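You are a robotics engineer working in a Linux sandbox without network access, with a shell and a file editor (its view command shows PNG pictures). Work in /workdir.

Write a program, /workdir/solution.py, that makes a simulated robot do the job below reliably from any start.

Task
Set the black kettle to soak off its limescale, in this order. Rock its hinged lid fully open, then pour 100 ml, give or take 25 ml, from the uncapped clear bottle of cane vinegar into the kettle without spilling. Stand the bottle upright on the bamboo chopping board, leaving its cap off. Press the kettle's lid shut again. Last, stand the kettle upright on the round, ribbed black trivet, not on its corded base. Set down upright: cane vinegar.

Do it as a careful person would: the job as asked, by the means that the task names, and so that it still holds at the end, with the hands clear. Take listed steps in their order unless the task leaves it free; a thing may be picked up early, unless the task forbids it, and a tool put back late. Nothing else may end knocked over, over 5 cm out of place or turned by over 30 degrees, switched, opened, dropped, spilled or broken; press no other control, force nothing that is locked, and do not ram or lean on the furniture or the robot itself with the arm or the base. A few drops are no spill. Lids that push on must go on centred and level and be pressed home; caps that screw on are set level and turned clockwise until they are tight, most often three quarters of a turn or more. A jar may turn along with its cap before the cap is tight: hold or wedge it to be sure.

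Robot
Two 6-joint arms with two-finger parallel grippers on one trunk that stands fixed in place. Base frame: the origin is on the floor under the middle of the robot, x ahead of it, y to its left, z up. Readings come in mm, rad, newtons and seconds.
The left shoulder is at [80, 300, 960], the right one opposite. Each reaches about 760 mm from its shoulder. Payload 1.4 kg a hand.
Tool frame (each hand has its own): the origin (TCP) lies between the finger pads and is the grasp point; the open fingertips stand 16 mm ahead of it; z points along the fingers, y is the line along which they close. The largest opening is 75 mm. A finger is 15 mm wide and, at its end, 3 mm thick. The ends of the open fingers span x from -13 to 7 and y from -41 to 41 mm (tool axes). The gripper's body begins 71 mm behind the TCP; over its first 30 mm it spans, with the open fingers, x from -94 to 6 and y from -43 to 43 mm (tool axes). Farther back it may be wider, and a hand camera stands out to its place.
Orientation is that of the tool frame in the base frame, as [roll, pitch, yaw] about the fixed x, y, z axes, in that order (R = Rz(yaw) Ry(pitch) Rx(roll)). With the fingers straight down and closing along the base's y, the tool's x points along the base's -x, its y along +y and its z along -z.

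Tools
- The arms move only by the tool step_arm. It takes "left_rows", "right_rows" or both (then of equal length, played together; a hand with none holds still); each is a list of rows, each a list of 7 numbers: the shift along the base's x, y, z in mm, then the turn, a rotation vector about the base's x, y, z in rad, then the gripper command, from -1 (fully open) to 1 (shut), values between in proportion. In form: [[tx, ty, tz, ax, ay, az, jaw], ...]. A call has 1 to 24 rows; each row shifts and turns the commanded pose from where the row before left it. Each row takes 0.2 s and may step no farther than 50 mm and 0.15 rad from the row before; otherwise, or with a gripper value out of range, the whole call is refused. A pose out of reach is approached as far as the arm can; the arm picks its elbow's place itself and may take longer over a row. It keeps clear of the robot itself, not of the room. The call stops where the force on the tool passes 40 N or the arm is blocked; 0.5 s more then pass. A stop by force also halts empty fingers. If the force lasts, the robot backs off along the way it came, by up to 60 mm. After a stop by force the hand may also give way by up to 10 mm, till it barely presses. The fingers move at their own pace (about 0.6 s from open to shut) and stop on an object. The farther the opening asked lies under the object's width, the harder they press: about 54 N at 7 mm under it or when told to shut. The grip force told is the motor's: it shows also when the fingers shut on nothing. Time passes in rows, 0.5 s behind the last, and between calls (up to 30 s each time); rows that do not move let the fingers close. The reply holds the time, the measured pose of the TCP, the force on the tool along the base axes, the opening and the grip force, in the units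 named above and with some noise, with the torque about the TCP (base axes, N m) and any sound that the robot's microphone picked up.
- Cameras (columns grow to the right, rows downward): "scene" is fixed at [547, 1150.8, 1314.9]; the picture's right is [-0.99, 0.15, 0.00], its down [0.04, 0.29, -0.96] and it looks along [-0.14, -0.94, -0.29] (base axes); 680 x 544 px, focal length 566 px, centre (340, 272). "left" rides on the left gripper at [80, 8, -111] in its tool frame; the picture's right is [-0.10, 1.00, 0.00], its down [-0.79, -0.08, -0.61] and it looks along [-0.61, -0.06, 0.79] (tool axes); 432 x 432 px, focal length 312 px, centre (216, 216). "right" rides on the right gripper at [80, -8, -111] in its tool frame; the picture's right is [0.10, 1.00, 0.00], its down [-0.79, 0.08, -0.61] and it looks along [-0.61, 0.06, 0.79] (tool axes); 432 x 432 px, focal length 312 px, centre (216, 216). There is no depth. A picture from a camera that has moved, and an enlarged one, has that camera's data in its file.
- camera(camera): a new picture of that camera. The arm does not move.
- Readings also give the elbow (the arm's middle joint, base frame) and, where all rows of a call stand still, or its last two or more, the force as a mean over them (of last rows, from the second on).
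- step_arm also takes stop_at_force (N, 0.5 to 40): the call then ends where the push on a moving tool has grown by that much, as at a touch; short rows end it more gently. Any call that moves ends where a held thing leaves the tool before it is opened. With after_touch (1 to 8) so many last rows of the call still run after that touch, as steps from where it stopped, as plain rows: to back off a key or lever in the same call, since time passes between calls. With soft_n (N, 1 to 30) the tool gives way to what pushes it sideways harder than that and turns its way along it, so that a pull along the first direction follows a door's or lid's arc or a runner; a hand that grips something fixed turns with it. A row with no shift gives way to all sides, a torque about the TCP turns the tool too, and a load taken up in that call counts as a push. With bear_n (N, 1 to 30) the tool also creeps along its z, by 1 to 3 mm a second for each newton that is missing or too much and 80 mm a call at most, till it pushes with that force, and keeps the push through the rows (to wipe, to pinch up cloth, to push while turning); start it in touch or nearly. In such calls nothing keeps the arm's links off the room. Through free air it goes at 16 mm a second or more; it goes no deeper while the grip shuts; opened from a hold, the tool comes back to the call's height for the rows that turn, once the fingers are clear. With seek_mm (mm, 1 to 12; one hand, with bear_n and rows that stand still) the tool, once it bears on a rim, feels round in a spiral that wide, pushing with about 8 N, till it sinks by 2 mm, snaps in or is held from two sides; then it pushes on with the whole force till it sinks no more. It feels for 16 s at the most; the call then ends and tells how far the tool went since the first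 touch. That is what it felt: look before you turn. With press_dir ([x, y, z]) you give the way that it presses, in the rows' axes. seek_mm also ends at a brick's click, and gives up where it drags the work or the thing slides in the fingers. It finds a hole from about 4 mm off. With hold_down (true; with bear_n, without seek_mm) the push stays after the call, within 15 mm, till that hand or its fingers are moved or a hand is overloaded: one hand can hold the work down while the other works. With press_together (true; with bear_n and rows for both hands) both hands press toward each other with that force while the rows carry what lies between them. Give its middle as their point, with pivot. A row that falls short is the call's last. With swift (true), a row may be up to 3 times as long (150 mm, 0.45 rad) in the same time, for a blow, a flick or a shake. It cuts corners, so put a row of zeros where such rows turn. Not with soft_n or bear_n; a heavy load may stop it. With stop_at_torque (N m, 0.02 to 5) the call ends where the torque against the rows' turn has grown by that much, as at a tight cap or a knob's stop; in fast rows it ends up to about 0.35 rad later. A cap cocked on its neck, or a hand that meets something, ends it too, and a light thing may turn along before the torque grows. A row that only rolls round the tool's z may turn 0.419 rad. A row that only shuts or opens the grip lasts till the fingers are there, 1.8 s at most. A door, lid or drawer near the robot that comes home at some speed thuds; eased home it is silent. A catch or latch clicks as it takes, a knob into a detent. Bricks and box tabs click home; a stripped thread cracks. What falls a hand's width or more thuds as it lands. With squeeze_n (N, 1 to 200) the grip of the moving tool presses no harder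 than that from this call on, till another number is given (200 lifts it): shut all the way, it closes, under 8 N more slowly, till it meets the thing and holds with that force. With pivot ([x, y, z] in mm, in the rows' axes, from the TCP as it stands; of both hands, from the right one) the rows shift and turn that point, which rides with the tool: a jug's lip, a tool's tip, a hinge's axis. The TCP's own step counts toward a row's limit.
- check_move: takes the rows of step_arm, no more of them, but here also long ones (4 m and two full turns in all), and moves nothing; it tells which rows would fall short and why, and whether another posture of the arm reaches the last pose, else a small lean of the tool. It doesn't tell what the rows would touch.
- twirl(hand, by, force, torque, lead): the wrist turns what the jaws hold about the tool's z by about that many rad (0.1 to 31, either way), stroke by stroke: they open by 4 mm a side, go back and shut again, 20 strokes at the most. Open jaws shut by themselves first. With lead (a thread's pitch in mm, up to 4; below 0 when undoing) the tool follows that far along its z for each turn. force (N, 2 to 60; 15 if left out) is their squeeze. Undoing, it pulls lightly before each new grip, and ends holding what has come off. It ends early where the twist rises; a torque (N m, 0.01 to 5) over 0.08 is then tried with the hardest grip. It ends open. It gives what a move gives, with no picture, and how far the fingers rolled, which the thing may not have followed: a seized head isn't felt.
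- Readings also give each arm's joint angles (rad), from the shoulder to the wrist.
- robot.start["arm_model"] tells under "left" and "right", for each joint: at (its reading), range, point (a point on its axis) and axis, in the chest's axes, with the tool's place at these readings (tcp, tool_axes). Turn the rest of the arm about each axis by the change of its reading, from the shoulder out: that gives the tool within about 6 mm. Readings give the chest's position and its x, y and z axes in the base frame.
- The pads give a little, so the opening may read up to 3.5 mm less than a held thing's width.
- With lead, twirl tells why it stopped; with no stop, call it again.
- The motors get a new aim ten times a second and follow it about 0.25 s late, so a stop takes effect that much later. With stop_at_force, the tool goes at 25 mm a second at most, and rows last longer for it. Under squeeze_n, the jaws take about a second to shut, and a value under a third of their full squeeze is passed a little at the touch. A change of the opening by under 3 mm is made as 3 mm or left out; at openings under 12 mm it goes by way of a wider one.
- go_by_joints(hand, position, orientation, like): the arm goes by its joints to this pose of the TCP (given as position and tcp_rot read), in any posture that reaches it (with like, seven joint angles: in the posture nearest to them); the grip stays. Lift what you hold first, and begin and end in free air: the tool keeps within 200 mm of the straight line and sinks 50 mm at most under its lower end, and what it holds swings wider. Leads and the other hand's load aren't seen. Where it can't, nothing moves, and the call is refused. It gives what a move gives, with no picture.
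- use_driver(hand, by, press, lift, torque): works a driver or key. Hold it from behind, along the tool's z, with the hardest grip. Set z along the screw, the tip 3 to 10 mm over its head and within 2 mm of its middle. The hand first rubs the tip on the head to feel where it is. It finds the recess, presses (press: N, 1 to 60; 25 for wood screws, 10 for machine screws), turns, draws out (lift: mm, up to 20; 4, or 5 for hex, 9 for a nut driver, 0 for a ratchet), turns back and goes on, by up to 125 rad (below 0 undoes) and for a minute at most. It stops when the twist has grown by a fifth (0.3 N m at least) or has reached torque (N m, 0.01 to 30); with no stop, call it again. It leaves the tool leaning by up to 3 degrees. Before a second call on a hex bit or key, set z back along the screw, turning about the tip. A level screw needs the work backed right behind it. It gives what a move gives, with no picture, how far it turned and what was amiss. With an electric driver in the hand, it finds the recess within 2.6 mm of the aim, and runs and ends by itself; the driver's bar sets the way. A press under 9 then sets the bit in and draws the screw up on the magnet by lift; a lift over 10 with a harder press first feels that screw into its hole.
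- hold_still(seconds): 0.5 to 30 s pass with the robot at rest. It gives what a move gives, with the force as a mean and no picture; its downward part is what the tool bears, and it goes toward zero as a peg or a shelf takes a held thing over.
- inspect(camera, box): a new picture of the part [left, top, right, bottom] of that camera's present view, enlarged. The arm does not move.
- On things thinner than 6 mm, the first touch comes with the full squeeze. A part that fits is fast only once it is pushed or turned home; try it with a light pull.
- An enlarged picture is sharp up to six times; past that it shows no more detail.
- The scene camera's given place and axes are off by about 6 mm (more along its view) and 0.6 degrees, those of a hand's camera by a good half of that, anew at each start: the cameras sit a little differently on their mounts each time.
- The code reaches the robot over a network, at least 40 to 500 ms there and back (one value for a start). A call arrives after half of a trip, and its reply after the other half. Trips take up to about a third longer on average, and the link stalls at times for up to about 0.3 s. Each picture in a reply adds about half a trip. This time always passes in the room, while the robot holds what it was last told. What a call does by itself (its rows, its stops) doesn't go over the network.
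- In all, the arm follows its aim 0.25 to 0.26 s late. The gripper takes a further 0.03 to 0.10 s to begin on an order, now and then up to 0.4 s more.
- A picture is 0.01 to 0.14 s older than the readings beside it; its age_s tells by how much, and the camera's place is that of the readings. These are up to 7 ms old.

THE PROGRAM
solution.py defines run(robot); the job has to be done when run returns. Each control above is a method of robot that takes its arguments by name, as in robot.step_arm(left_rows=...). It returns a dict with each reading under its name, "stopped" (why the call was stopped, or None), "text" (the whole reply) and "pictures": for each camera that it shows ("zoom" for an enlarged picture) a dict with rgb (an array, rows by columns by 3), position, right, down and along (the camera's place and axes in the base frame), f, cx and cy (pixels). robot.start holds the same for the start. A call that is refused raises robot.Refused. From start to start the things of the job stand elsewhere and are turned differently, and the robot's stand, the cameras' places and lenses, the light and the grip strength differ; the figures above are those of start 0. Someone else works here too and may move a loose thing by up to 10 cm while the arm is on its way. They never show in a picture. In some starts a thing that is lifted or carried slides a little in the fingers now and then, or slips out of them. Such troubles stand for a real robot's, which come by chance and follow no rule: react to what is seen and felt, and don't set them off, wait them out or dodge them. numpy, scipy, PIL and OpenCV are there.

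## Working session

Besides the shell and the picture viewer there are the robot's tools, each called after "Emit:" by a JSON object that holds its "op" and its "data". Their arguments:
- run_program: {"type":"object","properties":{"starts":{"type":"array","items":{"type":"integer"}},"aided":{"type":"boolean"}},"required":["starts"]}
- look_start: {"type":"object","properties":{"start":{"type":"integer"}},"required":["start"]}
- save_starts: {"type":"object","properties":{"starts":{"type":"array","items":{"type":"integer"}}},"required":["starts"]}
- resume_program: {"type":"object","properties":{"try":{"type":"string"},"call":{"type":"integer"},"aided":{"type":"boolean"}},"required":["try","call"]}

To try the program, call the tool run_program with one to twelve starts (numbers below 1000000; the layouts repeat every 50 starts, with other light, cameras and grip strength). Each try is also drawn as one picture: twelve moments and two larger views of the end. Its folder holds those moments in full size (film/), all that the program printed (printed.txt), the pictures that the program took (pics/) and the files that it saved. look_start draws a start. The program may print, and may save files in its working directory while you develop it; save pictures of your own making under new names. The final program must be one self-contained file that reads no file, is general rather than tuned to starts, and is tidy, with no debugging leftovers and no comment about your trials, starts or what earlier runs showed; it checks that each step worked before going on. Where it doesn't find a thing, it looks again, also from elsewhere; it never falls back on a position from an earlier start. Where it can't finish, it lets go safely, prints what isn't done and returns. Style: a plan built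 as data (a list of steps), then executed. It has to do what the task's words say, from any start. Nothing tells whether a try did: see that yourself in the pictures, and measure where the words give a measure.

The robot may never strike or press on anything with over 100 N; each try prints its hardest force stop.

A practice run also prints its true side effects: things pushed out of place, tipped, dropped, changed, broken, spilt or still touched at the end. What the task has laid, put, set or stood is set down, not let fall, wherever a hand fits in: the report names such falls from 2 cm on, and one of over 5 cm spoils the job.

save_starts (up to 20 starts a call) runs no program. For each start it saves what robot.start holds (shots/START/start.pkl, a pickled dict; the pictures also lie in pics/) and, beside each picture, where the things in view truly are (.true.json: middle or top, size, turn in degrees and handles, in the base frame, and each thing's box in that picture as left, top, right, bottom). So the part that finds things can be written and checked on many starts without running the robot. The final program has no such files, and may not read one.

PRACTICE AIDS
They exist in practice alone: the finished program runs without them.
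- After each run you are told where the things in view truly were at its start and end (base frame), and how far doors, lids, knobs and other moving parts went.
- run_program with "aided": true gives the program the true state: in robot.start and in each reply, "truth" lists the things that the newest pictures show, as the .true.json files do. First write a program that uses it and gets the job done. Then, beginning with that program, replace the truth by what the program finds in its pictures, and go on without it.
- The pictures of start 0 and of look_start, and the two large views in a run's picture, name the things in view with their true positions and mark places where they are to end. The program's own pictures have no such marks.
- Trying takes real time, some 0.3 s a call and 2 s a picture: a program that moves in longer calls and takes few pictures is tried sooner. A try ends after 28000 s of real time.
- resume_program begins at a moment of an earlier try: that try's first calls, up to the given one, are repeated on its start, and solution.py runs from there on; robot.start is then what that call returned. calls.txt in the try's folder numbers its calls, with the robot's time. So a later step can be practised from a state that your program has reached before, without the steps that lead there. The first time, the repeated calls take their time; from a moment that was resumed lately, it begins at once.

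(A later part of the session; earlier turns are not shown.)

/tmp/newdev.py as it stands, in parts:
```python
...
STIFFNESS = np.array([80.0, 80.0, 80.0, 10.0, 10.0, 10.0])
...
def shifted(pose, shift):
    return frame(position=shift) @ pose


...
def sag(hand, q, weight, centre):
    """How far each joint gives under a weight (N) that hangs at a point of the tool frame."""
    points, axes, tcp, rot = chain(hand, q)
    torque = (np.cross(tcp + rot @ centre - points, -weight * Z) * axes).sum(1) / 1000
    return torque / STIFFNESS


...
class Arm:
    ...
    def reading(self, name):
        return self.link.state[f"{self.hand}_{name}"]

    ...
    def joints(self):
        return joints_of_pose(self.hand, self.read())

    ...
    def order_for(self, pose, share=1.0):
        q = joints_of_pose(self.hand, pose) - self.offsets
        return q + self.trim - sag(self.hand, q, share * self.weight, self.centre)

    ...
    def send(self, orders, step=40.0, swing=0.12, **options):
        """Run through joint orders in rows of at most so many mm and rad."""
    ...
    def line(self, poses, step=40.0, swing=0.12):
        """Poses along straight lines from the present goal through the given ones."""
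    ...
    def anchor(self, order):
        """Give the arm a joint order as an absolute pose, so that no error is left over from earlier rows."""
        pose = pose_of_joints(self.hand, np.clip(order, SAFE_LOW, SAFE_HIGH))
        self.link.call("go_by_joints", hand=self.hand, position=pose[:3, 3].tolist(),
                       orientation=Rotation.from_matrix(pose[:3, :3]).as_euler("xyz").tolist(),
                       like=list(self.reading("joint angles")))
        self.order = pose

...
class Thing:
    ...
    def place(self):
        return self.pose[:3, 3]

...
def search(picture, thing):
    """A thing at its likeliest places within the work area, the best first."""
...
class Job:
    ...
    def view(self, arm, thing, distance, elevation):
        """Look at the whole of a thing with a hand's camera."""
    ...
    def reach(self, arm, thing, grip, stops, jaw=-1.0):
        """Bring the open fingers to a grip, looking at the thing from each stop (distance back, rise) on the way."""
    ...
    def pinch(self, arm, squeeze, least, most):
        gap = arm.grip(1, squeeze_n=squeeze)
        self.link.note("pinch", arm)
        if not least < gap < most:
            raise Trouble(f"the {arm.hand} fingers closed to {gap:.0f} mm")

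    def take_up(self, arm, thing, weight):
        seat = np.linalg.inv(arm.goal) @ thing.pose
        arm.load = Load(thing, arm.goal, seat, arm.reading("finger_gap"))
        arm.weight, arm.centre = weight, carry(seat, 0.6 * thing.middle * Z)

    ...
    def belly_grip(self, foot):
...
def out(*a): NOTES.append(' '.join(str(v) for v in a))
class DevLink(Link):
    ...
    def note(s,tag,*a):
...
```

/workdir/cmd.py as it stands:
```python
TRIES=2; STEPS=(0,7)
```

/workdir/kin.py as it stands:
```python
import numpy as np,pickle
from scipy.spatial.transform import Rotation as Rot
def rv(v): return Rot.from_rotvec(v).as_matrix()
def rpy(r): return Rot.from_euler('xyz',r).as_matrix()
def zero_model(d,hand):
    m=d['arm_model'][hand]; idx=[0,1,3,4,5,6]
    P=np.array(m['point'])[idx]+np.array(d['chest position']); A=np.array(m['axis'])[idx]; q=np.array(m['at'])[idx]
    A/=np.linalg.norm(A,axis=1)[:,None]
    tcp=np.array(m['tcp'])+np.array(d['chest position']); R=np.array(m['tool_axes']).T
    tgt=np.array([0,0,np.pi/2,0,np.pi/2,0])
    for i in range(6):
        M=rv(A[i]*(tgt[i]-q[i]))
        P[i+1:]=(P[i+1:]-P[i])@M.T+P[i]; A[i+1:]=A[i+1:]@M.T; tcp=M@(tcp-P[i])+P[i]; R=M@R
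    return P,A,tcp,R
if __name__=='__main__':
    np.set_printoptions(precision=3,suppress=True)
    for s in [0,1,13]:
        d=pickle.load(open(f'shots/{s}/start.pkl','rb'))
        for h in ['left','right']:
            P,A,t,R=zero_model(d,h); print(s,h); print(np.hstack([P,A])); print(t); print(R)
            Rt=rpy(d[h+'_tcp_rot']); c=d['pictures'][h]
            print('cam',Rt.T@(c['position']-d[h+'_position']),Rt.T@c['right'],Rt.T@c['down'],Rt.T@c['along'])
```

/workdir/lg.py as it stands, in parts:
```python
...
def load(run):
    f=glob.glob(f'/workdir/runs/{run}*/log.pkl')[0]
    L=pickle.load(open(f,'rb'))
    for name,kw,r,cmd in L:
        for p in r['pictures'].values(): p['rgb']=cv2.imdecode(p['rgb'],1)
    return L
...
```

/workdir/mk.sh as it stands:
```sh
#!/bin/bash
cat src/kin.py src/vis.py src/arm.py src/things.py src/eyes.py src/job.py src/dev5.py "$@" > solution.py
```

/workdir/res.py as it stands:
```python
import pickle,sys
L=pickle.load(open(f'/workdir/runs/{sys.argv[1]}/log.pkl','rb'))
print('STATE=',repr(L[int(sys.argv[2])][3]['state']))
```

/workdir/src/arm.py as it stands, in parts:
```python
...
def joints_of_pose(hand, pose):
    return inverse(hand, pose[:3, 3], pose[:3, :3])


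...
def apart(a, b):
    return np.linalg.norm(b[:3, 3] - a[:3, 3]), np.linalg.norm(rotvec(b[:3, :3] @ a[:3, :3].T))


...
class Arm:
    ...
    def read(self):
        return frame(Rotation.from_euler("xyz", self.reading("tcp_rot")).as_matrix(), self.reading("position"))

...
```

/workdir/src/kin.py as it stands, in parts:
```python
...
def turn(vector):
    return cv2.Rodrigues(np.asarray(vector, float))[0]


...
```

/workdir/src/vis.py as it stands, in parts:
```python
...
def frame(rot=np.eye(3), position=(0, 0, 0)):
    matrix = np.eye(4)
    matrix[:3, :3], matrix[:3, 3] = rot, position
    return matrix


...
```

```bash
cd /workdir && cat src/kin.py; ls runs | tail -40; cat runs/046_start44/notes.txt | tail -40
```

```text
import contextlib
import copy
import itertools
from dataclasses import dataclass

import cv2
import numpy as np
from scipy.optimize import least_squares
from scipy.spatial.transform import Rotation


# ---------------------------------------------------------------- geometry and the arms' build

X, Y, Z = np.eye(3)
BASE = {"left": np.array([60.0, 300.0, 960.0]), "right": np.array([60.0, -300.0, 960.0])}
UPPER, FORE, FORE_RISE, WRIST, HAND, HAND_OFFSET = 264.0, 245.0, 60.0, 74.0, 166.3, 44.0
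LOW = np.array([-2.55, -1.536, 0.035, -1.536, -1.536, -2.059])
HIGH = np.array([2.55, 2.059, 3.054, 1.536, 1.536, 2.059])
TOOL_AT_REST = np.array([[0.0, 0, 1], [0, 1, 0], [-1, 0, 0]])


def turn(vector):
    return cv2.Rodrigues(np.asarray(vector, float))[0]


def rotvec(matrix):
    return Rotation.from_matrix(matrix).as_rotvec()


def unit(v):
    return np.asarray(v, float) / np.linalg.norm(v)


def heading(angle):
    return np.array([np.cos(angle), np.sin(angle), 0.0])


def wrap(angle):
    return (angle + np.pi) % (2 * np.pi) - np.pi


def aim(yaw, pitch):
    """Tool axes for fingers that point along a heading and are pitched down (degrees)."""
    return turn(Z * np.radians(yaw)) @ turn(Y * np.radians(pitch)) @ TOOL_AT_REST


def chain(hand, q):
    """Points on the six joint axes, the axes, and the tool's position and axes."""
    r1 = turn(Z * q[0])
    shoulder = BASE[hand] + r1 @ (20 * X)
    r2 = r1 @ turn(Y * q[1])
    elbow = shoulder + r2 @ (UPPER * Z)
    r3 = r2 @ turn(Y * (q[2] - np.pi / 2))
    wrist = elbow + r3 @ (FORE * X + FORE_RISE * Z)
    r4 = r3 @ turn(Y * q[3])
    knuckle = wrist + r4 @ (WRIST * X)
    r5 = r4 @ turn(Z * q[4])
    rot = r5 @ turn(X * q[5]) @ TOOL_AT_REST
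    tcp = knuckle + rot @ (HAND_OFFSET * X + HAND * Z)
    points = np.array([BASE[hand], shoulder, elbow, wrist, knuckle, knuckle])
    return points, np.array([Z, r1[:, 1], r1[:, 1], r1[:, 1], r4[:, 2], r5[:, 0]]), tcp, rot


def forward(hand, q):
    return chain(hand, q)[2:]


def inverse(hand, tcp, rot):
    """Joint angles for a tool's position and axes."""
    knuckle = tcp - rot @ (HAND_OFFSET * X + HAND * Z) - BASE[hand]
    q0 = np.arctan2(knuckle[1], knuckle[0])
    r1 = turn(Z * q0)
    local = r1.T @ rot
    q4 = np.arcsin(np.clip(local[1, 2], -1, 1))
    slope = np.arctan2(-local[2, 2], local[0, 2])
    out = np.hypot(knuckle[0], knuckle[1]) - 20 - WRIST * np.cos(slope)
    up = knuckle[2] + WRIST * np.sin(slope)
    fore, span = np.hypot(FORE, FORE_RISE), np.hypot(out, up)
    bend = np.arccos(np.clip((span ** 2 - UPPER ** 2 - fore ** 2) / (2 * UPPER * fore), -1, 1))
    q1 = np.arctan2(out, up) - np.arctan2(fore * np.sin(bend), UPPER + fore * np.cos(bend))
    q2 = bend + np.arctan2(FORE_RISE, FORE)
    q3 = wrap(slope - (q1 + q2 - np.pi / 2))
    rest = (turn(Y * slope) @ turn(Z * q4)).T @ local @ TOOL_AT_REST.T
    return np.array([q0, q1, q2, q3, q4, np.arctan2(rest[2, 1], rest[1, 1])])
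036_start17
036_start3
036_start9
037_start3
038_start3
039_start53
040_start3
041_start3
042_start3
043_start20
043_start21
043_start22
043_start23
043_start24
043_start25
043_start26
043_start27
043_start28
043_start29
044_start30
044_start31
044_start32
044_start33
044_start34
044_start35
044_start36
044_start37
044_start38
044_start39
045_start40
045_start41
045_start42
045_start43
045_start44
045_start45
045_start46
045_start47
045_start48
045_start49
046_start44
   weigh 56 0.238 sd 0.076 joints [0.32 0.33 0.11] band 1.04
MARK 56 t 102.6 weigh_empty_hand
   look 60 bottle share 0.80 x [-0.4 -0.6  0.6 -0.5 -0.   0.3 -0.2  0.6 -0.   0. ] err [0. 3.] tilt 0
   look 63 bottle share 0.75 x [ 0.   0.  -0.1 -0.1  0.1  0.5 -0.4 -0.1  0.   0. ] err [-2.  2.] tilt 0
   look 66 bottle share 0.78 x [ 0.  -0.2  0.2  0.4  0.1  0.4  0.9 -0.2 -0.   0. ] err [1. 2.] tilt 0
   pinch 71 t 131.7 p [ 692.  215. 1075.] off [ 0.3 -0.3 -2.6] [-0.1 -0.  -0.1] lag 5 gap 27.2 ofs [-0.3 -1.3  2.  -1.9  0.7  1.6]
   seat 74 share 0.79 [-4.4  0.2  0.1] [-0.   0.7  0.2]
   unmoved 78 trivet ('0.72', array([-0.,  1., -0.]))
   sink 80 6:6.3(12) 2:2.1(10) -2:3.9(6) -6:0.8(6) -10:3.9(2) -14:0.6(1) -18:0.1(1)
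   down 86 t 152.8 p [ 531.   76. 1093.] off [ 0.4  1.1 19. ] [-0.9 -2.   0.1] lag 19 gap 27.2 ofs [-0.3 -1.3  2.  -1.9  0.7  1.6]
      err [6. 3.] tilt 2 foot 919
   look 90 bottle share 0.81 x [-0.  -0.2 -0.4 -0.4 -0.1  0.  -0.4  0.2  0.   0. ] err [-1.  6.] tilt 0
  slow 91 step_arm 0 8 s real 163.0 sim
MARK 91 t 163.0 bottle_to_trivet
   look 93 kettle share 0.71 x [-0.5 -0.6 -0.9 -0.5  0.1  0.6 -0.1  1.3  0.2  0.5] err [-7.  8.] tilt 0 yaw -0 lid 84/82.0
   look 96 bottle share 0.48 x [-0.6 -0.9 -0.8 -0.4  0.7  1.1  0.2  1.1  0.   0. ] err [ 2. 19.] tilt 0
  slow 97 step_arm 15 7 s real 174.7 sim
   look 98 bottle share 0.59 x [ 0.1  0.8  0.4  0.4 -0.5 -1.4 -0.8 -0.3 -0.   0. ] err [-4. 16.] tilt 0
   look 102 bottle share 0.56 x [-0.2 -0.5  0.  -0.1 -0.1  0.1  0.3  0.5  0.   0. ] err [-3. 18.] tilt 0
   pinch 107 t 188.1 p [ 532.   89. 1004.] off [-0.2 -0.1 -1. ] [-0.4  0.3  0.1] lag 5 gap 56.6 ofs [-0.2  5.9 -5.7  7.7 -0.   1.2]
  !! 109 stopped in row 7 (right hand): the held thing left the tool; the commanded pose is now the measured one
TROUBLE 109 ['pour', 'lift_bottle', 'follow', 'send'] the right arm stopped: stopped in row 7 (right hand): the held thing left the tool; the commanded pose is now the measured one
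  slow 113 step_arm 24 9 s real 5.7 sim
   survey 124 kettle 0.59 [ 544. -135.  900.] err [9. 8.] tilt 0 yaw -1 lid 84/82.0
   survey 124 bottle 0.62 [546.  79. 918.] err [9. 7.] tilt 0
   survey 124 trivet 0.62 [527.  70. 900.] err [12.  7.] tilt 0
   look 126 trivet share 0.81 x [-0.2 -0.5 -0.8 -0.3 -0.3  0.1 -1.3  0.3 -0.   0. ] err [-4. 11.] tilt 0
   front 128 [-1.76 81.93  0.79]
   look 129 kettle share 0.78 x [-0.2  0.7  1.2  0.3  0.3  0.2 -1.  -0.   0.  -0.2] err [-4.  7.] tilt 0 yaw -3 lid 82/82.0
   look 132 bottle share 0.47 x [-0.1 -1.  -0.9 -0.6 -0.5 -0.2 -0.1  0.9  0.   0. ] err [ 8. 18.] tilt 0
  slow 133 step_arm 18 8 s real 227.4 sim
   look 134 bottle share 0.62 x [ 0.   1.1  0.5  0.3 -0.1 -0.3 -1.3 -1.   0.   0. ] err [-1. 11.] tilt 0
   look 137 bottle share 0.57 x [-0.3 -0.4  0.1  0.1 -0.1  0.3  0.4  0.7  0.   0. ] err [ 0. 14.] tilt 0
   pinch 140 t 237.1 p [ 538.   88. 1006.] off [-0.2  0.9  0.3] [-0.  -0.1 -0.2] lag 3 gap 56.0 ofs [-0.5  5.9 -5.6  7.5 -0.3  1.3]
  !! 143 stopped in row 2 (right hand): the arm was blocked; the commanded pose is now the measured one
TROUBLE 143 ['pour', 'lift_bottle', 'settle', 'send'] the right arm stopped: stopped in row 2 (right hand): the arm was blocked; the commanded pose is now the measured one
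   sink 149 6:4.0(11) 2:2.5(8) -2:5.5(3) -6:0.9(2) -10:0.2(2)
   down 153 t 254.9 p [ 537.   86. 1007.] off [-1.2 -1.  11.7] [ 0.7 -0.8  0.1] lag 3 gap 56.0 ofs [-0.5  5.9 -5.6  7.5 -0.3  1.3]
      err [ 2. 14.] tilt 1 foot 920
  slow 157 step_arm 24 8 s real 5.7 sim
```

```bash
cd /workdir && cat runs/045_start44/printed.txt; head -c 1500 runs/045_start44/calls.txt; echo; sed -n 100,150p runs/045_start44/calls.txt | cut -c1-200; sed -n '40,200p' runs/046_start44/notes.txt | tail -30 >/dev/null; grep -E 'TROUBLE|!!|poured' runs/046_start44/notes.txt
```

```text
Trouble with 'pour 100 ml of vinegar into the kettle': the right arm stopped: stopped in row 2 (right hand): the arm was blocked; the commanded pose is now the measured one
Trouble with 'pour 100 ml of vinegar into the kettle': the right arm stopped: stopped in row 7 (right hand): the arm was blocked; the commanded pose is now the measured one
Trouble with 'pour 100 ml of vinegar into the kettle': the right arm stopped: stopped in row 7 (right hand): the arm was blocked; the commanded pose is now the measured one
Trouble with 'pour 100 ml of vinegar into the kettle': the right arm stopped: stopped in row 2 (right hand): the arm was blocked; the commanded pose is now the measured one
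Trouble with 'pour 100 ml of vinegar into the kettle': the right arm stopped: stopped in row 2 (right hand): the arm was blocked; the commanded pose is now the measured one
Trouble with 'pour 100 ml of vinegar into the kettle': the bottle has slid in the fingers
Trouble with 'pour 100 ml of vinegar into the kettle': the right arm stopped: stopped in row 2 (right hand): the arm was blocked; the commanded pose is now the measured one
Trouble with 'pour 100 ml of vinegar into the kettle': the right arm stopped: stopped in row 7 (right hand): the arm was blocked; the commanded pose is now the measured one
Trouble with 'pour 100 ml of vinegar into the kettle': the right arm stopped: stopped in row 2 (right hand): the arm was blocked; the commanded pose is now the measured one
Trouble with 'pour 100 ml of vinegar into the kettle': the right arm stopped: stopped in row 2 (right hand): the arm was blocked; the commanded pose is now the measured one
Not done: pour 100 ml of vinegar into the kettle; stand the bottle on the chopping board; press the lid shut; stand the kettle on the trivet; see that all stands where it should
1 1.3 s step_arm
2 5.5 s step_arm
3 5.8 s camera
4 7.3 s step_arm
5 11.4 s step_arm
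6 11.8 s camera
7 16.0 s step_arm
8 16.4 s inspect
9 17.0 s inspect
10 18.2 s inspect
11 19.2 s inspect
12 19.9 s inspect
13 20.6 s inspect
14 23.9 s step_arm
15 24.3 s camera
16 26.7 s step_arm
17 27.0 s camera
18 27.9 s camera
19 31.0 s step_arm
20 31.4 s camera
21 33.7 s step_arm
22 34.7 s step_arm
23 35.1 s camera
24 36.8 s step_arm
25 37.9 s step_arm
26 38.9 s step_arm
27 40.0 s step_arm
28 41.4 s step_arm
29 47.1 s step_arm
30 48.9 s step_arm
31 50.4 s step_arm
32 52.6 s step_arm
33 53.0 s camera
34 56.7 s step_arm
35 57.0 s camera
36 59.3 s step_arm
37 60.4 s step_arm
38 61.5 s step_arm
39 62.5 s step_arm
40 62.8 s camera
41 64.5 s step_arm
42 65.6 s step_arm
43 66.7 s step_arm
44 67.7 s step_arm
45 70.9 s step_arm
46 76.1 s step_arm
47 77.6 s step_arm
48 79.9 s step_arm
49 80.2 s camera
50 86.3 s step_arm
51 88.0 s step_arm
52 89.0 s step_arm
53 90.1 s go_by_joints
54 92.3 s step_arm
55 94.6 s step_arm
56 96.8 s step_arm
57 99.1 s step_arm
58 101.3 s step_arm
59 103.6 s step_arm
60 105.9 s step_arm
61 108.1 s step_arm
62 110.4 s step_arm
63 116.1 s step_arm
64 117.1 s step_arm
65 121.6 s step_arm
66 121.9 s camera
67 125.8 s step_arm
68 126.8 s step_arm
69 127.2 s camera
70 129.2 s step_arm
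71 130.3 s step_arm
72 130.6 s camera
73 132.7 s step_arm
74 133.8 s step_arm
75 134.8 s step_arm
76 135.9 s step_arm
77 138.9 s step_arm
78 140.6 s step_arm
79 142.6 s step_arm
80 142.9 s camera
81
100 178.0 s camera
101 180.8 s step_arm
102 182.0 s step_arm
103 183.1 s step_arm
104 183.4 s camera
105 186.3 s step_arm
106 187.4 s step_arm
107 188.4 s step_arm
108 190.3 s step_arm
109 191.9 s step_arm
110 194.2 s step_arm
111 195.9 s step_arm
112 197.3 s step_arm
113 198.6 s step_arm
114 200.2 s step_arm
115 201.5 s step_arm
116 202.7 s step_arm
117 204.0 s step_arm
118 205.2 s step_arm
119 206.5 s step_arm
120 207.7 s step_arm
121 209.0 s step_arm
122 211.4 s step_arm
123 217.1 s step_arm
124 219.5 s step_arm
125 220.1 s inspect
126 221.1 s inspect
127 221.7 s inspect
128 222.7 s inspect
129 223.3 s inspect
130 226.8 s step_arm
131 227.1 s camera
132 229.3 s step_arm
133 229.6 s camera
134 230.6 s camera
135 231.7 s inspect
136 234.6 s step_arm
137 235.0 s camera
138 240.0 s step_arm
139 241.3 s step_arm
140 242.3 s step_arm
141 242.7 s camera
142 245.4 s step_arm
143 246.5 s step_arm
144 247.5 s step_arm
145 247.9 s camera
146 251.0 s step_arm
147 252.1 s step_arm
148 253.1 s step_arm
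149 254.2 s step_arm
150 256.0 s step_arm
  !! 109 stopped in row 7 (right hand): the held thing left the tool; the commanded pose is now the measured one
TROUBLE 109 ['pour', 'lift_bottle', 'follow', 'send'] the right arm stopped: stopped in row 7 (right hand): the held thing left the tool; the commanded pose is now the measured one
  !! 143 stopped in row 2 (right hand): the arm was blocked; the commanded pose is now the measured one
TROUBLE 143 ['pour', 'lift_bottle', 'settle', 'send'] the right arm stopped: stopped in row 2 (right hand): the arm was blocked; the commanded pose is now the measured one
```

```bash
cd /workdir && sed -n '/MARK 91/,$p' runs/046_start44/notes.txt | tail -n +28 | cut -c1-220; cat > lag.py <<'E'
import pickle,sys,numpy as np
exec(open('src/kin.py').read()); exec(open('src/vis.py').read()); exec(open('src/arm.py').read())
np.set_printoptions(precision=3,suppress=True,linewidth=200)
def lags(run,hand='right'):
    L=pickle.load(open(f'runs/{run}/log.pkl','rb'))
    rd=lambda r: frame(Rotation.from_euler('xyz',r[hand+'_tcp_rot']).as_matrix(),r[hand+'_position'])
    order=rd(L[0][2]); o=[]
    for n,(name,kw,r,c) in enumerate(L):
        if name=='go_by_joints' and kw['hand']==hand: order=frame(Rotation.from_euler('xyz',kw['orientation']).as_matrix(),kw['position'])
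        elif name=='step_arm' and hand+'_rows' in kw:
            rows=kw[hand+'_rows']
            if r.get('stopped'):
                import re; rows=rows[:int(re.search(r'row (\d+)',r['stopped']).group(1))]
            for row in rows:
                order=frame(turn(row[3:6])@order[:3,:3],order[:3,3]+row[:3])
        else: continue
        d=apart(order,rd(r)); o.append((n,name,len(kw.get(hand+'_rows',[])),d[0],d[1],r[hand+'_finger_gap'],r.get('stopped'),joints_of_pose(hand,order)-joints_of_pose(hand,rd(r)),r[hand+'_force']))
        if r.get('stopped'): order=rd(r)
    return o
if __name__=='__main__':
    for x in lags(sys.argv[1]):
        if 45<x[5]<62: print(x[0],x[1],x[2],'%.0f %.3f'%x[3:5],x[5],x[7],x[8],(x[6] or '')[:60])
E
python3 lag.py 046_start44 | head -90
```

```text
107 step_arm 1 5 0.005 56.6 [-0.002  0.013 -0.007 -0.003 -0.002 -0.001] [-0.4, -0.8, 1.6] 
108 step_arm 4 24 0.079 56.6 [-0.004 -0.002 -0.018 -0.059  0.003  0.003] [-3.2, -3.2, -1.9] 
140 step_arm 1 3 0.005 56.0 [ 0.004  0.002  0.001  0.001 -0.006 -0.001] [-2.9, -2.8, 0.5] 
141 step_arm 4 25 0.075 56.0 [ 0.004 -0.013 -0.011 -0.052 -0.005  0.002] [-1.4, -1.7, -2.2] 
142 step_arm 7 44 0.105 56.0 [ 0.004 -0.04  -0.023 -0.042 -0.004  0.002] [-0.5, 0.2, -4.4] 
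143 step_arm 2 61 0.164 56.0 [ 0.003 -0.046 -0.025 -0.093 -0.005  0.001] [-0.2, -0.6, -1.7] stopped in row 2 (right hand): the arm was blocked; the comm
145 step_arm 2 11 0.032 56.0 [-0.002 -0.017  0.012 -0.026  0.005  0.005] [3.3, 2.7, 0.3] 
146 step_arm 2 8 0.018 56.0 [-0.001 -0.018  0.01  -0.008  0.007  0.005] [2.5, 2.1, -1.1] 
147 step_arm 1 10 0.020 56.0 [-0.001 -0.018  0.004 -0.005  0.005  0.004] [-2.8, -1.7, -4.2] 
148 step_arm 4 4 0.020 56.0 [-0.001 -0.006  0.011 -0.024  0.003  0.005] [-0.1, -0.2, 0.1] 
149 step_arm 2 4 0.023 56.0 [-0.002 -0.003  0.009 -0.029  0.004  0.005] [-0.2, 0.5, -0.9] 
150 step_arm 2 2 0.018 56.0 [-0.002 -0.001  0.008 -0.024  0.005  0.005] [0.1, 0.7, 0.0] 
151 step_arm 2 4 0.019 56.0 [-0.001 -0.     0.002 -0.02   0.004  0.005] [0.3, 0.7, 0.1] 
152 step_arm 2 1 0.011 56.0 [-0.001  0.002  0.004 -0.016  0.004  0.005] [0.1, 1.0, 0.2] 
153 step_arm 2 3 0.006 56.0 [-0.     0.005  0.007 -0.012  0.003  0.005] [-0.5, 0.1, 0.5] 
```

```bash
cd /workdir && cat > t1.py <<'E'
exec(open('lag.py').read().split("if __name__")[0])
L=pickle.load(open('runs/046_start44/log.pkl','rb'))
for n in list(range(137,148)):
    name,kw,r,c=L[n]
    rd=frame(Rotation.from_euler('xyz',r['right_tcp_rot']).as_matrix(),r['right_position']) if 'right_position' in r else None
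    if rd is None: continue
    print(n,name,r['t'],r['right_position'],joints_of_pose('right',rd),r['right_joint angles'],r['right_torque'])
    if name=='step_arm': print('     ',np.array(kw['right_rows']).sum(0), len(kw['right_rows']))
print(L[143][2]['text'][:1200])
E
python3 t1.py; for s in 20 21 22 23 24 25 26 27 28 29; do python3 - <<E
exec(open('lag.py').read().split("if __name__")[0])
o=[x for x in lags('043_start$s') if 45<x[5]<62]
a=np.array([x[3:5] for x in o]); i=a[:,0].argmax(); j=a[:,1].argmax()
print($s,len(o),'max mm',o[i][0],o[i][2],a[i],'max rad',o[j][0],o[j][2],a[j], 'first', [ (x[2],round(x[3]),round(x[4],3)) for x in o[:5]])
E
done
```

```text
138 step_arm 234.2 [529.1, 84.9, 1052.2] [ 0.686  0.442  1.622 -0.326  0.011 -0.02 ] [0.686, 0.442, 0.0, 1.623, -0.328, 1.562, -0.021] [0.04, -0.05, 0.05]
      [41.868 36.847  3.916 -0.005 -0.001  0.002 -6.   ] 6
139 step_arm 235.2 [527.5, 85.4, 1049.6] [ 0.692  0.442  1.621 -0.314 -0.003 -0.021] [0.693, 0.442, 0.0, 1.621, -0.316, 1.574, -0.021] [0.11, -0.06, 0.04]
      [-1.191 -0.254 -2.828 -0.009  0.007 -0.004 -1.   ] 1
140 step_arm 237.1 [527.6, 85.5, 1049.4] [ 0.692  0.443  1.621 -0.315 -0.003 -0.022] [0.693, 0.443, 0.0, 1.621, -0.316, 1.574, -0.021] [0.04, 0.08, 0.05]
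      [0. 0. 0. 0. 0. 0. 1.] 1
141 step_arm 238.8 [527.8, 85.4, 1051.2] [ 0.692  0.441  1.62  -0.315 -0.003 -0.026] [0.693, 0.442, 0.0, 1.62, -0.316, 1.576, -0.026] [0.04, -0.08, 0.03]
      [ 3.265  2.697 28.508  0.053 -0.064  0.     4.   ] 4
142 step_arm 241.0 [529.8, 86.7, 1081.0] [ 0.692  0.435  1.482 -0.142 -0.004 -0.025] [0.691, 0.435, 0.0, 1.482, -0.14, 1.574, -0.024] [0.07, -0.09, 0.0]
      [-1.444 -1.206 49.396  0.    -0.     0.     7.   ] 7
143 step_arm 242.8 [523.9, 82.3, 1080.2] [ 0.69   0.417  1.477 -0.081  0.003 -0.022] [0.689, 0.417, 0.0, 1.477, -0.08, 1.569, -0.023] [0.06, -0.07, -0.01]
      [-3.064 -2.912 15.525  0.017 -0.015  0.004  2.   ] 2
145 step_arm 244.6 [531.3, 87.8, 1096.7] [ 0.691  0.418  1.513 -0.233 -0.002 -0.028] [0.689, 0.417, 0.0, 1.513, -0.232, 1.571, -0.028] [-0.03, 0.11, 0.01]
      [ 6.14   4.163 26.933  0.092 -0.112 -0.001  2.   ] 2
146 step_arm 245.8 [529.3, 85.0, 1083.1] [ 0.689  0.418  1.539 -0.227  0.001 -0.023] [0.688, 0.417, 0.0, 1.539, -0.229, 1.569, -0.023] [0.03, -0.11, -0.01]
      [ -3.142  -2.818 -16.515  -0.025   0.039   0.002   2.   ] 2
147 step_arm 247.0 [527.4, 84.0, 1076.7] [ 0.688  0.418  1.545 -0.211  0.004 -0.021] [0.688, 0.419, 0.0, 1.545, -0.211, 1.566, -0.021] [0.09, -0.16, 0.0]
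      [-1.591 -0.515 -4.176 -0.011  0.015  0.002  1.   ] 1
t: 242.8
left_position: [129.3, 482.9, 1202.3]
left_tcp_rot: [-3.103, 0.754, -1.868]
left_force: [0.6, -0.2, 0.4]
left_torque: [0.01, 0.03, -0.01]
left_finger_gap: 75.0
left_grip_force: 0.1
left_joint angles: [-1.218, -0.405, 0.0, 1.269, 1.524, 1.571, 0.042]
left_elbow: [30.9, 220.9, 1202.9]
right_position: [523.9, 82.3, 1080.2]
right_tcp_rot: [-3.056, 1.328, -2.36]
right_force: [-0.2, -0.6, -1.7]
right_torque: [0.06, -0.07, -0.01]
right_finger_gap: 56.0
right_grip_force: 25.2
right_joint angles: [0.689, 0.417, 0.0, 1.477, -0.08, 1.569, -0.023]
right_elbow: [158.1, -218.9, 1201.0]
right joints allow a turn about the tool's z of: [2.094, -1.92]
chest position: [0.1, 0.1, 960.0]
chest axes: [[1.0, 0.0, -0.0001], [0.0, 1.0, 0.0], [0.0001, 0.0, 1.0]]
stops so far: 1
stopped in row 2 (right hand): the arm was blocked; the commanded pose is now the measured one
20 75 max mm 109 7 [40.829  0.113] max rad 123 7 [38.367  0.114] first [(1, 4, np.float64(0.015)), (4, 21, np.float64(0.062)), (7, 36, np.float64(0.09)), (2, 36, np.float64(0.089)), (1, 29, np.float64(0.079))]
21 77 max mm 116 7 [39.743  0.118] max rad 128 7 [39.703  0.122] first [(1, 2, np.float64(0.005)), (4, 24, np.float64(0.074)), (7, 33, np.float64(0.098)), (1, 35, np.float64(0.106)), (1, 31, np.float64(0.094))]
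22 76 max mm 143 7 [46.559  0.123] max rad 153 7 [46.261  0.125] first [(1, 4, np.float64(0.006)), (4, 23, np.float64(0.072)), (7, 42, np.float64(0.103)), (2, 39, np.float64(0.105)), (1, 32, np.float64(0.087))]
23 74 max mm 125 7 [40.607  0.121] max rad 111 7 [39.464  0.121] first [(1, 4, np.float64(0.008)), (4, 26, np.float64(0.079)), (7, 35, np.float64(0.095)), (1, 35, np.float64(0.096)), (1, 31, np.float64(0.087))]
24 82 max mm 207 7 [40.334  0.11 ] max rad 207 7 [40.334  0.11 ] first [(1, 2, np.float64(0.007)), (4, 24, np.float64(0.067)), (7, 37, np.float64(0.084)), (1, 36, np.float64(0.088)), (1, 29, np.float64(0.079))]
25 77 max mm 156 7 [41.322  0.111] max rad 156 7 [41.322  0.111] first [(1, 6, np.float64(0.01)), (4, 20, np.float64(0.066)), (1, 4, np.float64(0.007)), (4, 23, np.float64(0.071)), (7, 38, np.float64(0.089))]
26 75 max mm 132 7 [39.644  0.116] max rad 128 7 [38.718  0.117] first [(1, 5, np.float64(0.009)), (4, 20, np.float64(0.064)), (7, 35, np.float64(0.098)), (2, 36, np.float64(0.104)), (1, 26, np.float64(0.079))]
27 77 max mm 128 7 [43.35   0.114] max rad 128 7 [43.35   0.114] first [(1, 8, np.float64(0.018)), (4, 18, np.float64(0.06)), (7, 38, np.float64(0.091)), (2, 38, np.float64(0.092)), (1, 30, np.float64(0.079))]
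28 78 max mm 186 7 [39.033  0.101] max rad 170 7 [37.365  0.105] first [(1, 4, np.float64(0.01)), (4, 22, np.float64(0.068)), (7, 38, np.float64(0.087)), (2, 35, np.float64(0.086)), (1, 30, np.float64(0.08))]
29 74 max mm 157 7 [42.626  0.115] max rad 157 7 [42.626  0.115] first [(1, 5, np.float64(0.011)), (4, 23, np.float64(0.072)), (7, 38, np.float64(0.094)), (2, 32, np.float64(0.088)), (1, 30, np.float64(0.084))]
```

```bash
cd /workdir && cat > t2.py <<'E'
exec(open('lag.py').read().split("if __name__")[0])
import glob,os
ok=[];bl=[]
for f in sorted(glob.glob('runs/*/log.pkl')):
    run=f.split('/')[1]
    L0=pickle.load(open(f,'rb'))
    if len(L0[0])!=4 or L0[0][2].get('t',0)>1: continue
    for hand in ('right','left'):
        try: o=lags(run,hand)
        except Exception as e: print(run,hand,'ERR',e); continue
        for p,x in zip(o,o[1:]):
            if x[1]!='step_arm': continue
            if x[6] and 'blocked' in x[6]: bl.append((run,hand,x[0],x[2],round(p[3]),round(p[4],3),x[5],x[6][:22]))
            elif not x[6]: ok.append((x[3],x[4],run,hand,x[0],x[2],x[5],round(p[3])))
ok.sort(reverse=True)
for x in ok[:40]: print('%.1f %.3f'%x[:2],*x[2:])
print()
for x in bl: print(*x)
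E
python3 t2.py; grep -h poured runs/04[3]*/notes.txt | awk '{print $3}' | uniq | tr '\n' ' '; grep -h ' tip ' runs/043*/notes.txt | grep -o 'lag [0-9]*' | tr '\n' ' '
```

```text
112.1 0.338 009_start0 left 19 3 21.8 84
95.8 0.343 009_start0 right 70 4 22.9 81
87.4 0.256 009_start0 left 43 4 22.9 67
84.2 0.250 009_start0 left 17 4 21.8 55
82.1 0.249 030_start18 right 257 2 52.2 79
81.4 0.282 009_start0 right 68 4 22.9 53
78.5 0.237 030_start18 right 256 2 52.2 75
75.7 0.192 033_start104 left 98 3 26.6 51
74.8 0.230 030_start18 right 255 4 52.2 57
73.6 0.204 019_start0 left 104 4 25.2 43
69.3 0.221 009_start0 right 100 1 22.9 68
68.1 0.216 009_start0 right 98 2 22.9 61
67.7 0.015 008_start0 left 38 2 37.4 54
67.3 0.191 009_start0 left 41 4 22.9 38
65.8 0.020 008_start0 left 39 17 37.4 68
65.7 0.023 008_start0 left 30 5 22.6 21
63.4 0.224 008_start0 right 48 5 22.9 30
61.0 0.192 009_start0 right 96 3 22.9 50
58.0 0.170 043_start24 left 145 1 26.5 54
57.3 0.128 033_start100 right 185 2 55.6 40
57.0 0.189 030_start18 right 254 2 52.2 43
56.4 0.121 033_start156 right 250 1 56.2 56
56.1 0.120 033_start156 right 249 7 56.2 48
55.8 0.127 033_start156 right 184 2 55.6 55
55.6 0.155 030_start17 left 220 2 26.2 39
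55.1 0.161 009_start0 left 15 3 21.8 32
55.1 0.130 030_start17 left 218 22 26.2 16
54.8 0.127 033_start156 right 183 2 55.6 38
54.5 0.124 033_start100 right 186 2 55.6 57
54.3 0.152 030_start18 right 250 2 52.5 51
53.9 0.055 008_start0 left 36 1 37.4 12
53.9 0.165 043_start24 left 144 1 26.5 46
53.0 0.134 033_start113 right 224 2 55.8 43
52.9 0.176 009_start0 right 66 3 22.9 30
52.4 0.170 043_start24 left 148 1 26.5 51
51.2 0.167 043_start24 left 147 12 26.5 58
51.2 0.113 043_start28 left 97 2 31.9 26
51.1 0.122 033_start104 left 97 4 26.6 15
51.0 0.098 033_start107 right 201 7 56.8 34
50.5 0.102 033_start101 right 214 7 55.8 38

009_start0 right 72 2 96 0.343 22.6 stopped in row 2 (righ
009_start0 left 21 3 112 0.338 21.8 stopped in row 3 (left
009_start0 left 45 3 87 0.256 22.6 stopped in row 3 (left
022_start1 right 221 17 10 0.04 22.8 stopped in row 17 (rig
046_start44 right 143 2 44 0.105 56.0 stopped in row 2 (righ
214.25 262.23 246.8 254.56 190.83 210.87 227.75 218.48 183.7 204.95 lag 19 lag 14 lag 28 lag 23 lag 23 lag 15 lag 26 lag 18 lag 22 lag 13 lag 21 lag 16 lag 19 lag 13 lag 22 lag 16 lag 20 lag 13 lag 20 lag 16 
```

```bash
cd /workdir && cat > t3.py <<'E'
exec(open('lag.py').read().split("if __name__")[0])
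for run,hand,a,b in [('009_start0','right',64,72),('009_start0','left',14,21),('009_start0','left',40,45),('022_start1','right',219,221),('033_start156','right',181,186),('033_start156','right',247,252),('033_start100','right',183,187),('043_start24','left',141,150),('030_start18','right',249,259),('033_start104','left',96,99)]:
    print(run,hand)
    L=pickle.load(open(f'runs/{run}/log.pkl','rb'))
    for x in lags(run,hand):
        if a<=x[0]<=b: print('  ',x[0],x[1],x[2],'%.0f %.3f'%x[3:5],x[5],x[7],x[8],'dt %.1f'%(L[x[0]][2]['t']-L[x[0]-1][2].get('t',0)),L[x[0]][2][hand+'_position'],(x[6] or '')[:60])
E
python3 t3.py
```

```text
009_start0 right
   64 step_arm 2 30 0.094 22.9 [ 0.002 -0.003 -0.042 -0.037 -0.009 -0.033] [-2.7, -0.4, -6.8] dt 1.3 [417.3, -157.6, 1022.9] 
   66 step_arm 3 53 0.176 22.9 [ 0.001 -0.02  -0.054 -0.091 -0.018 -0.041] [-4.8, -2.9, -11.0] dt 91.9 [413.4, -157.0, 1028.6] 
   68 step_arm 4 81 0.282 22.9 [ 0.003 -0.032 -0.071 -0.16  -0.028 -0.064] [-4.2, -1.8, -13.2] dt 94.1 [411.8, -157.5, 1033.4] 
   70 step_arm 4 96 0.343 22.9 [ 0.006 -0.034 -0.075 -0.208 -0.041 -0.085] [-7.4, -0.8, -14.4] dt 96.3 [419.8, -155.2, 1055.5] 
   72 step_arm 2 134 0.498 22.6 [ 0.004 -0.059 -0.09  -0.307 -0.063 -0.128] [0.1, 0.7, -2.0] dt 98.4 [407.2, -155.0, 1034.5] stopped in row 2 (right hand): the arm was blocked; the comm
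009_start0 left
   15 step_arm 3 55 0.161 21.8 [-0.004 -0.035 -0.03  -0.097 -0.003 -0.003] [-4.7, 6.8, -9.6] dt 22.5 [421.5, -161.9, 1050.9] 
   17 step_arm 4 84 0.250 21.8 [-0.001 -0.049 -0.045 -0.157 -0.01  -0.006] [-5.8, 8.5, -11.0] dt 24.6 [422.1, -163.0, 1054.2] 
   19 step_arm 3 112 0.338 21.8 [-0.003 -0.054 -0.067 -0.217 -0.015 -0.006] [-10.0, 10.5, -13.9] dt 26.5 [424.0, -161.8, 1055.4] 
   21 step_arm 3 143 0.436 21.8 [-0.003 -0.067 -0.082 -0.288 -0.011 -0.008] [-0.7, 1.0, -2.1] dt 28.9 [423.3, -164.8, 1051.4] stopped in row 3 (left hand): the arm was blocked; the comma
009_start0 left
   41 step_arm 4 67 0.191 22.9 [-0.004 -0.039 -0.047 -0.103 -0.001  0.011] [-2.1, 2.9, -7.5] dt 53.7 [414.9, -158.0, 1031.4] 
   43 step_arm 4 87 0.256 22.9 [-0.003 -0.05  -0.052 -0.153 -0.002  0.01 ] [-2.5, 4.3, -9.5] dt 55.8 [417.3, -162.4, 1050.3] 
   45 step_arm 3 116 0.354 22.6 [-0.002 -0.067 -0.051 -0.236 -0.008  0.004] [-0.6, 0.1, 0.3] dt 58.2 [415.1, -158.7, 1042.9] stopped in row 3 (left hand): the arm was blocked; the comma
022_start1 right
   219 step_arm 1 10 0.040 22.9 [ 0.006  0.01  -0.007 -0.037  0.02   0.011] [-4.4, -0.4, -0.1] dt 1.0 [560.2, -332.8, 1045.5] 
   221 step_arm 17 138 0.426 22.8 [-0.004 -0.093 -0.075 -0.268  0.143  0.169] [0.5, 0.5, -6.2] dt 352.5 [555.0, -299.8, 1057.1] stopped in row 17 (right hand): the arm was blocked; the com
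033_start156 right
   182 step_arm 3 38 0.114 55.6 [-0.031 -0.033 -0.054  0.025  0.122  0.015] [-2.6, -2.6, -1.8] dt 312.5 [506.4, 54.6, 1019.6] 
   183 step_arm 2 55 0.127 55.6 [-0.036 -0.046 -0.086  0.05   0.125  0.025] [-3.4, -2.2, -5.4] dt 1.1 [500.5, 55.9, 1011.3] 
   184 step_arm 2 56 0.127 55.6 [-0.035 -0.045 -0.087  0.043  0.118  0.026] [-0.5, -0.1, -4.9] dt 1.1 [501.8, 55.5, 1026.3] 
   185 step_arm 4 37 0.111 55.6 [-0.035 -0.028 -0.055  0.019  0.119  0.026] [-0.2, -0.1, 1.5] dt 1.5 [503.2, 56.8, 1024.7] 
   186 step_arm 2 36 0.111 55.6 [-0.034 -0.026 -0.051  0.014  0.118  0.026] [0.0, -0.2, 1.7] dt 1.1 [503.5, 56.7, 1022.2] 
033_start156 right
   247 step_arm 1 22 0.088 56.2 [-0.03  -0.018 -0.07   0.092  0.113  0.014] [-2.0, -2.5, -0.3] dt 1.7 [497.4, 58.8, 1001.1] 
   248 step_arm 4 48 0.116 56.2 [-0.03  -0.035 -0.079  0.039  0.115  0.016] [-2.9, -2.6, -3.5] dt 1.5 [498.2, 59.3, 1003.4] 
   249 step_arm 7 56 0.120 56.2 [-0.028 -0.041 -0.099  0.059  0.113  0.018] [0.9, -0.4, -4.8] dt 2.0 [498.6, 58.3, 1045.6] 
   250 step_arm 1 56 0.121 56.2 [-0.029 -0.04  -0.1    0.058  0.112  0.023] [0.7, -0.2, -5.3] dt 1.0 [496.8, 58.2, 1049.3] 
   252 step_arm 1 48 0.117 56.2 [-0.022 -0.05  -0.059  0.03   0.104  0.013] [7.4, 6.1, 0.8] dt 409.1 [502.1, 46.1, 1034.9] 
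033_start100 right
   184 step_arm 3 40 0.104 55.6 [-0.028 -0.036 -0.056  0.02   0.103 -0.01 ] [-1.6, -3.0, -1.2] dt 309.6 [456.7, 44.0, 1035.4] 
   185 step_arm 2 57 0.128 55.6 [-0.035 -0.05  -0.085  0.037  0.115 -0.009] [-2.0, -0.2, -5.5] dt 1.0 [450.9, 43.8, 1027.6] 
   186 step_arm 2 55 0.124 55.6 [-0.035 -0.046 -0.081  0.034  0.114 -0.008] [-1.0, -0.9, -5.5] dt 1.1 [453.3, 43.8, 1046.9] 
   187 step_arm 4 39 0.108 55.6 [-0.034 -0.028 -0.061  0.018  0.114 -0.008] [-3.3, -2.8, -0.4] dt 1.4 [454.2, 44.1, 1042.0] 
043_start24 left
   141 step_arm 1 29 0.089 26.6 [-0.058 -0.085  0.213 -0.168  0.117 -0.047] [-1.9, -0.3, 0.6] dt 2.5 [757.2, 61.2, 1063.2] 
   142 step_arm 4 41 0.144 26.5 [-0.056 -0.103  0.192 -0.211  0.111 -0.041] [4.8, -1.2, 0.0] dt 1.4 [757.0, 60.2, 1064.8] 
   143 step_arm 6 46 0.152 26.5 [-0.056 -0.16   0.285 -0.256  0.115 -0.041] [-2.1, 0.8, -3.0] dt 1.8 [758.1, 59.6, 1106.7] 
   144 step_arm 1 54 0.165 26.5 [-0.057 -0.179  0.298 -0.264  0.116 -0.042] [-8.2, 3.3, -5.6] dt 1.0 [758.2, 60.8, 1102.4] 
   145 step_arm 1 58 0.170 26.5 [-0.058 -0.175  0.279 -0.255  0.117 -0.04 ] [5.4, -1.7, -2.8] dt 0.8 [756.4, 61.3, 1106.6] 
   147 step_arm 12 51 0.167 26.5 [-0.074 -0.057  0.063 -0.155  0.131 -0.035] [6.7, -3.9, -1.3] dt 221.1 [596.4, -56.2, 1105.6] 
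   148 step_arm 1 52 0.170 26.5 [-0.073 -0.047  0.042 -0.149  0.128 -0.034] [2.2, 0.1, -3.0] dt 0.8 [596.8, -56.8, 1108.0] 
   150 step_arm 4 37 0.142 26.5 [-0.075 -0.029  0.069 -0.161  0.128 -0.036] [0.4, -0.1, 0.2] dt 223.6 [597.6, -55.8, 1108.9] 
030_start18 right
   249 step_arm 2 51 0.138 52.5 [-0.003  0.035  0.033  0.071  0.007 -0.002] [-0.3, -1.6, 6.5] dt 0.9 [486.0, 58.7, 1063.5] 
   250 step_arm 2 54 0.152 52.5 [-0.002  0.037  0.032  0.083  0.006 -0.003] [-0.5, -0.9, 7.1] dt 1.0 [486.8, 59.2, 1063.2] 
   252 step_arm 3 29 0.107 52.5 [-0.001  0.007  0.006  0.094  0.007 -0.002] [0.0, 0.0, 0.7] dt 388.8 [486.9, 58.0, 1065.2] 
   253 step_arm 2 43 0.149 52.5 [ 0.002  0.013  0.016  0.119 -0.004 -0.004] [0.8, -0.6, 1.2] dt 1.1 [483.1, 54.5, 1064.7] 
   254 step_arm 2 57 0.189 52.2 [ 0.002  0.019  0.029  0.14  -0.008 -0.008] [3.4, 2.1, 3.9] dt 1.0 [482.4, 54.4, 1064.7] 
   255 step_arm 4 75 0.230 52.2 [ 0.001  0.04   0.04   0.15  -0.008 -0.007] [1.6, 1.9, 6.7] dt 1.4 [482.9, 55.5, 1063.1] 
   256 step_arm 2 79 0.237 52.2 [ 0.     0.045  0.043  0.148 -0.006 -0.008] [1.6, 0.2, 7.5] dt 1.0 [482.9, 55.7, 1062.9] 
   257 step_arm 2 82 0.249 52.2 [-0.     0.05   0.041  0.157 -0.005 -0.008] [-0.5, 0.1, 8.7] dt 1.0 [482.9, 55.9, 1062.6] 
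   259 step_arm 1 5 0.024 75.1 [ 0.     0.004 -0.007  0.026 -0.004 -0.005] [-1.7, -0.4, -1.1] dt 395.5 [468.1, 42.3, 987.9] 
033_start104 left
   96 step_arm 10 15 0.022 26.6 [ 0.001  0.036 -0.032  0.018  0.001 -0.002] [-3.6, 2.8, 1.8] dt 2.7 [721.9, -60.3, 1080.6] 
   97 step_arm 4 51 0.122 26.6 [-0.001  0.048 -0.008  0.083  0.003  0.002] [-4.5, 2.5, 2.3] dt 1.4 [723.7, -60.6, 1079.2] 
   98 step_arm 3 76 0.192 26.6 [-0.     0.054  0.012  0.125  0.003  0.004] [-4.3, 1.9, 4.8] dt 1.2 [723.3, -61.1, 1078.1] 
```

```bash
cd /workdir && python3 res.py 046_start44 91 > cmd.py && cat >> cmd.py <<'E'
def strain(arm):
    return 'lag %.0f/%.3f true %.0f/%.3f'%(*apart(arm.order,arm.read()),*apart(arm.order,arm.pose()))
def weigh_by(j,shares):
    arm=j.right
    order, dither, gives = arm.order_for(j.scale), np.array([0, 0.03, 0.03, 0.06, 0, 0]), []
    t0=j.link.state['t']
    for side in [-1] + [1, -1] * 4:
        for share in shares: arm.anchor(order+side*share*dither)
        gives.append(arm.joints() - order)
    per_newton = sag("right", joints_of_pose("right", j.scale), 1.0, np.zeros(3))
    trust = STIFFNESS * per_newton * (0, 1, 1, 1, 0, 0)
    out('shares',shares,'took',j.link.state['t']-t0,strain(arm))
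    j.link.note("weigh", np.array(gives[1:]), per_newton, trust)
def main(d,j,*a):
    arm,bottle=j.right,j.bottle
    j.view(arm,bottle,290,15)
    j.reach(arm,bottle,j.belly_grip(bottle.place()),[(100,15),(50,0)])
    j.pinch(arm,28,50,61)
    j.take_up(arm,bottle,3.0)
    for share in (0.5,1): arm.anchor(arm.order_for(arm.goal,share))
    for pose in arm.line([shifted(arm.goal,60*Z)],15):
        arm.goal=pose; arm.anchor(arm.order_for(pose)); out('lift',strain(arm),arm.reading('finger_gap'),d.state.get('stopped'),arm.pose()[:3,3])
    arm.trim=np.zeros(6)
    for sh in [(1,0),(1,0.4,0),(1,0.6,0.3,0.1,0)]: weigh_by(j,sh)
    out('gap',arm.reading('finger_gap'))
    q=arm.order_for(j.scale); dither=np.array([0, 0.03, 0.03, 0.06, 0, 0])
    arm.anchor(q-dither); arm.anchor(q+0.5*dither)
    for k in range(30):
        before=arm.read(); tb=arm.pose(); o=shifted(arm.order,3*Z)
        try: arm.send([joints_of_pose('right',o)])
        except Trouble as e: out('blocked at',apart(o,before),apart(o,tb),e); break
        out('up',k,strain(arm),arm.pose()[:3,3])
    arm.goal=arm.pose()
    for k in range(14):
        before=arm.read(); tb=arm.pose(); o=shifted(arm.order,-12*Z)
        try: arm.send([joints_of_pose('right',o)])
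        except Trouble as e: out('blocked at',apart(o,before),apart(o,tb),e); break
        out('down',k,strain(arm),arm.pose()[:3,3],arm.reading('force'))
E
./mk.sh cmd.py
```

```text
(no output)
```

Emit:
{"op": "resume_program", "data": {"try": "046_start44", "call": 91, "aided": true}}

```text
start 44: the program ran to its end; ended at 338 s after 155 calls; force stops 0; side effects: vinegar is still touched; picture: runs/047_start44/film.png
truly, at the start (base frame, mm): kettle lid middle [532.0, -166.0, 1099.0], turned to -0.0 degrees (shut 0.0, open 82.0); cane vinegar bottle middle [690.0, 214.0, 1001.0], turned 146.0 degrees; kettle middle [529.0, -194.0, 998.0], turned -95.0 degrees; trivet top [515.0, 63.0, 918.0], turned -170.0 degrees; kettle switch middle [431.0, -210.0, 922.0], turned to -0.0 degrees (shut 0.0, open 14.0); bottle cap middle [550.0, 240.0, 909.0], turned -90.0 degrees; mug middle [530.0, -410.0, 947.0], turned -150.0 degrees; trivet middle [515.0, 63.0, 909.0], turned -170.0 degrees; spotted baking dish middle [550.0, 550.0, 939.0], turned -105.0 degrees; browned chicken drumstick middle [580.0, 514.0, 947.0], turned -90.0 degrees; browned chicken thigh middle [534.0, 590.0, 946.0], turned -90.0 degrees; bamboo chopping board middle [615.0, 519.0, 914.0], turned -92.0 degrees; crockery cupboard door middle [455.0, 337.0, 510.0], turned to 0.0 degrees (shut 0.0, open 94.0)
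truly, at the end (base frame, mm): kettle lid middle [545.0, -192.0, 1156.0], turned to 82.0 degrees (shut 0.0, open 82.0); cane vinegar bottle middle [531.0, 55.0, 1022.0], turned 119.0 degrees; kettle middle [541.0, -170.0, 998.0], turned -79.0 degrees; trivet top [515.0, 63.0, 918.0], turned -170.0 degrees; trivet middle [515.0, 63.0, 909.0], turned -170.0 degrees; bottle cap middle [550.0, 240.0, 909.0], turned -90.0 degrees; lime middle [787.0, 17.0, 930.0], turned -92.0 degrees; lime middle [809.0, 55.0, 929.0], turned -92.0 degrees; red onion middle [804.0, -30.0, 934.0], turned -92.0 degrees; copper wire basket middle [843.0, 6.0, 950.0], turned -90.0 degrees; white deep plate middle [843.0, 6.0, 918.0], turned -90.0 degrees; red onion middle [876.0, 39.0, 933.0], turned -90.0 degrees; red onion middle [876.0, -26.0, 936.0], turned -90.0 degrees
truly, parts that move: kettle lid turns from 0 (shut) to 82 (open) degrees: -0 at the start, -0 to 82 on the way, 82 at the end; kettle switch turns from 0 (shut) to 14 (open) degrees: -0 at the start, -0 to -0 on the way, 0 at the end; crockery cupboard door turns from 0 (shut) to 94 (open) degrees: 0 at the start, 0 to 0 on the way, 0 at the end
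```

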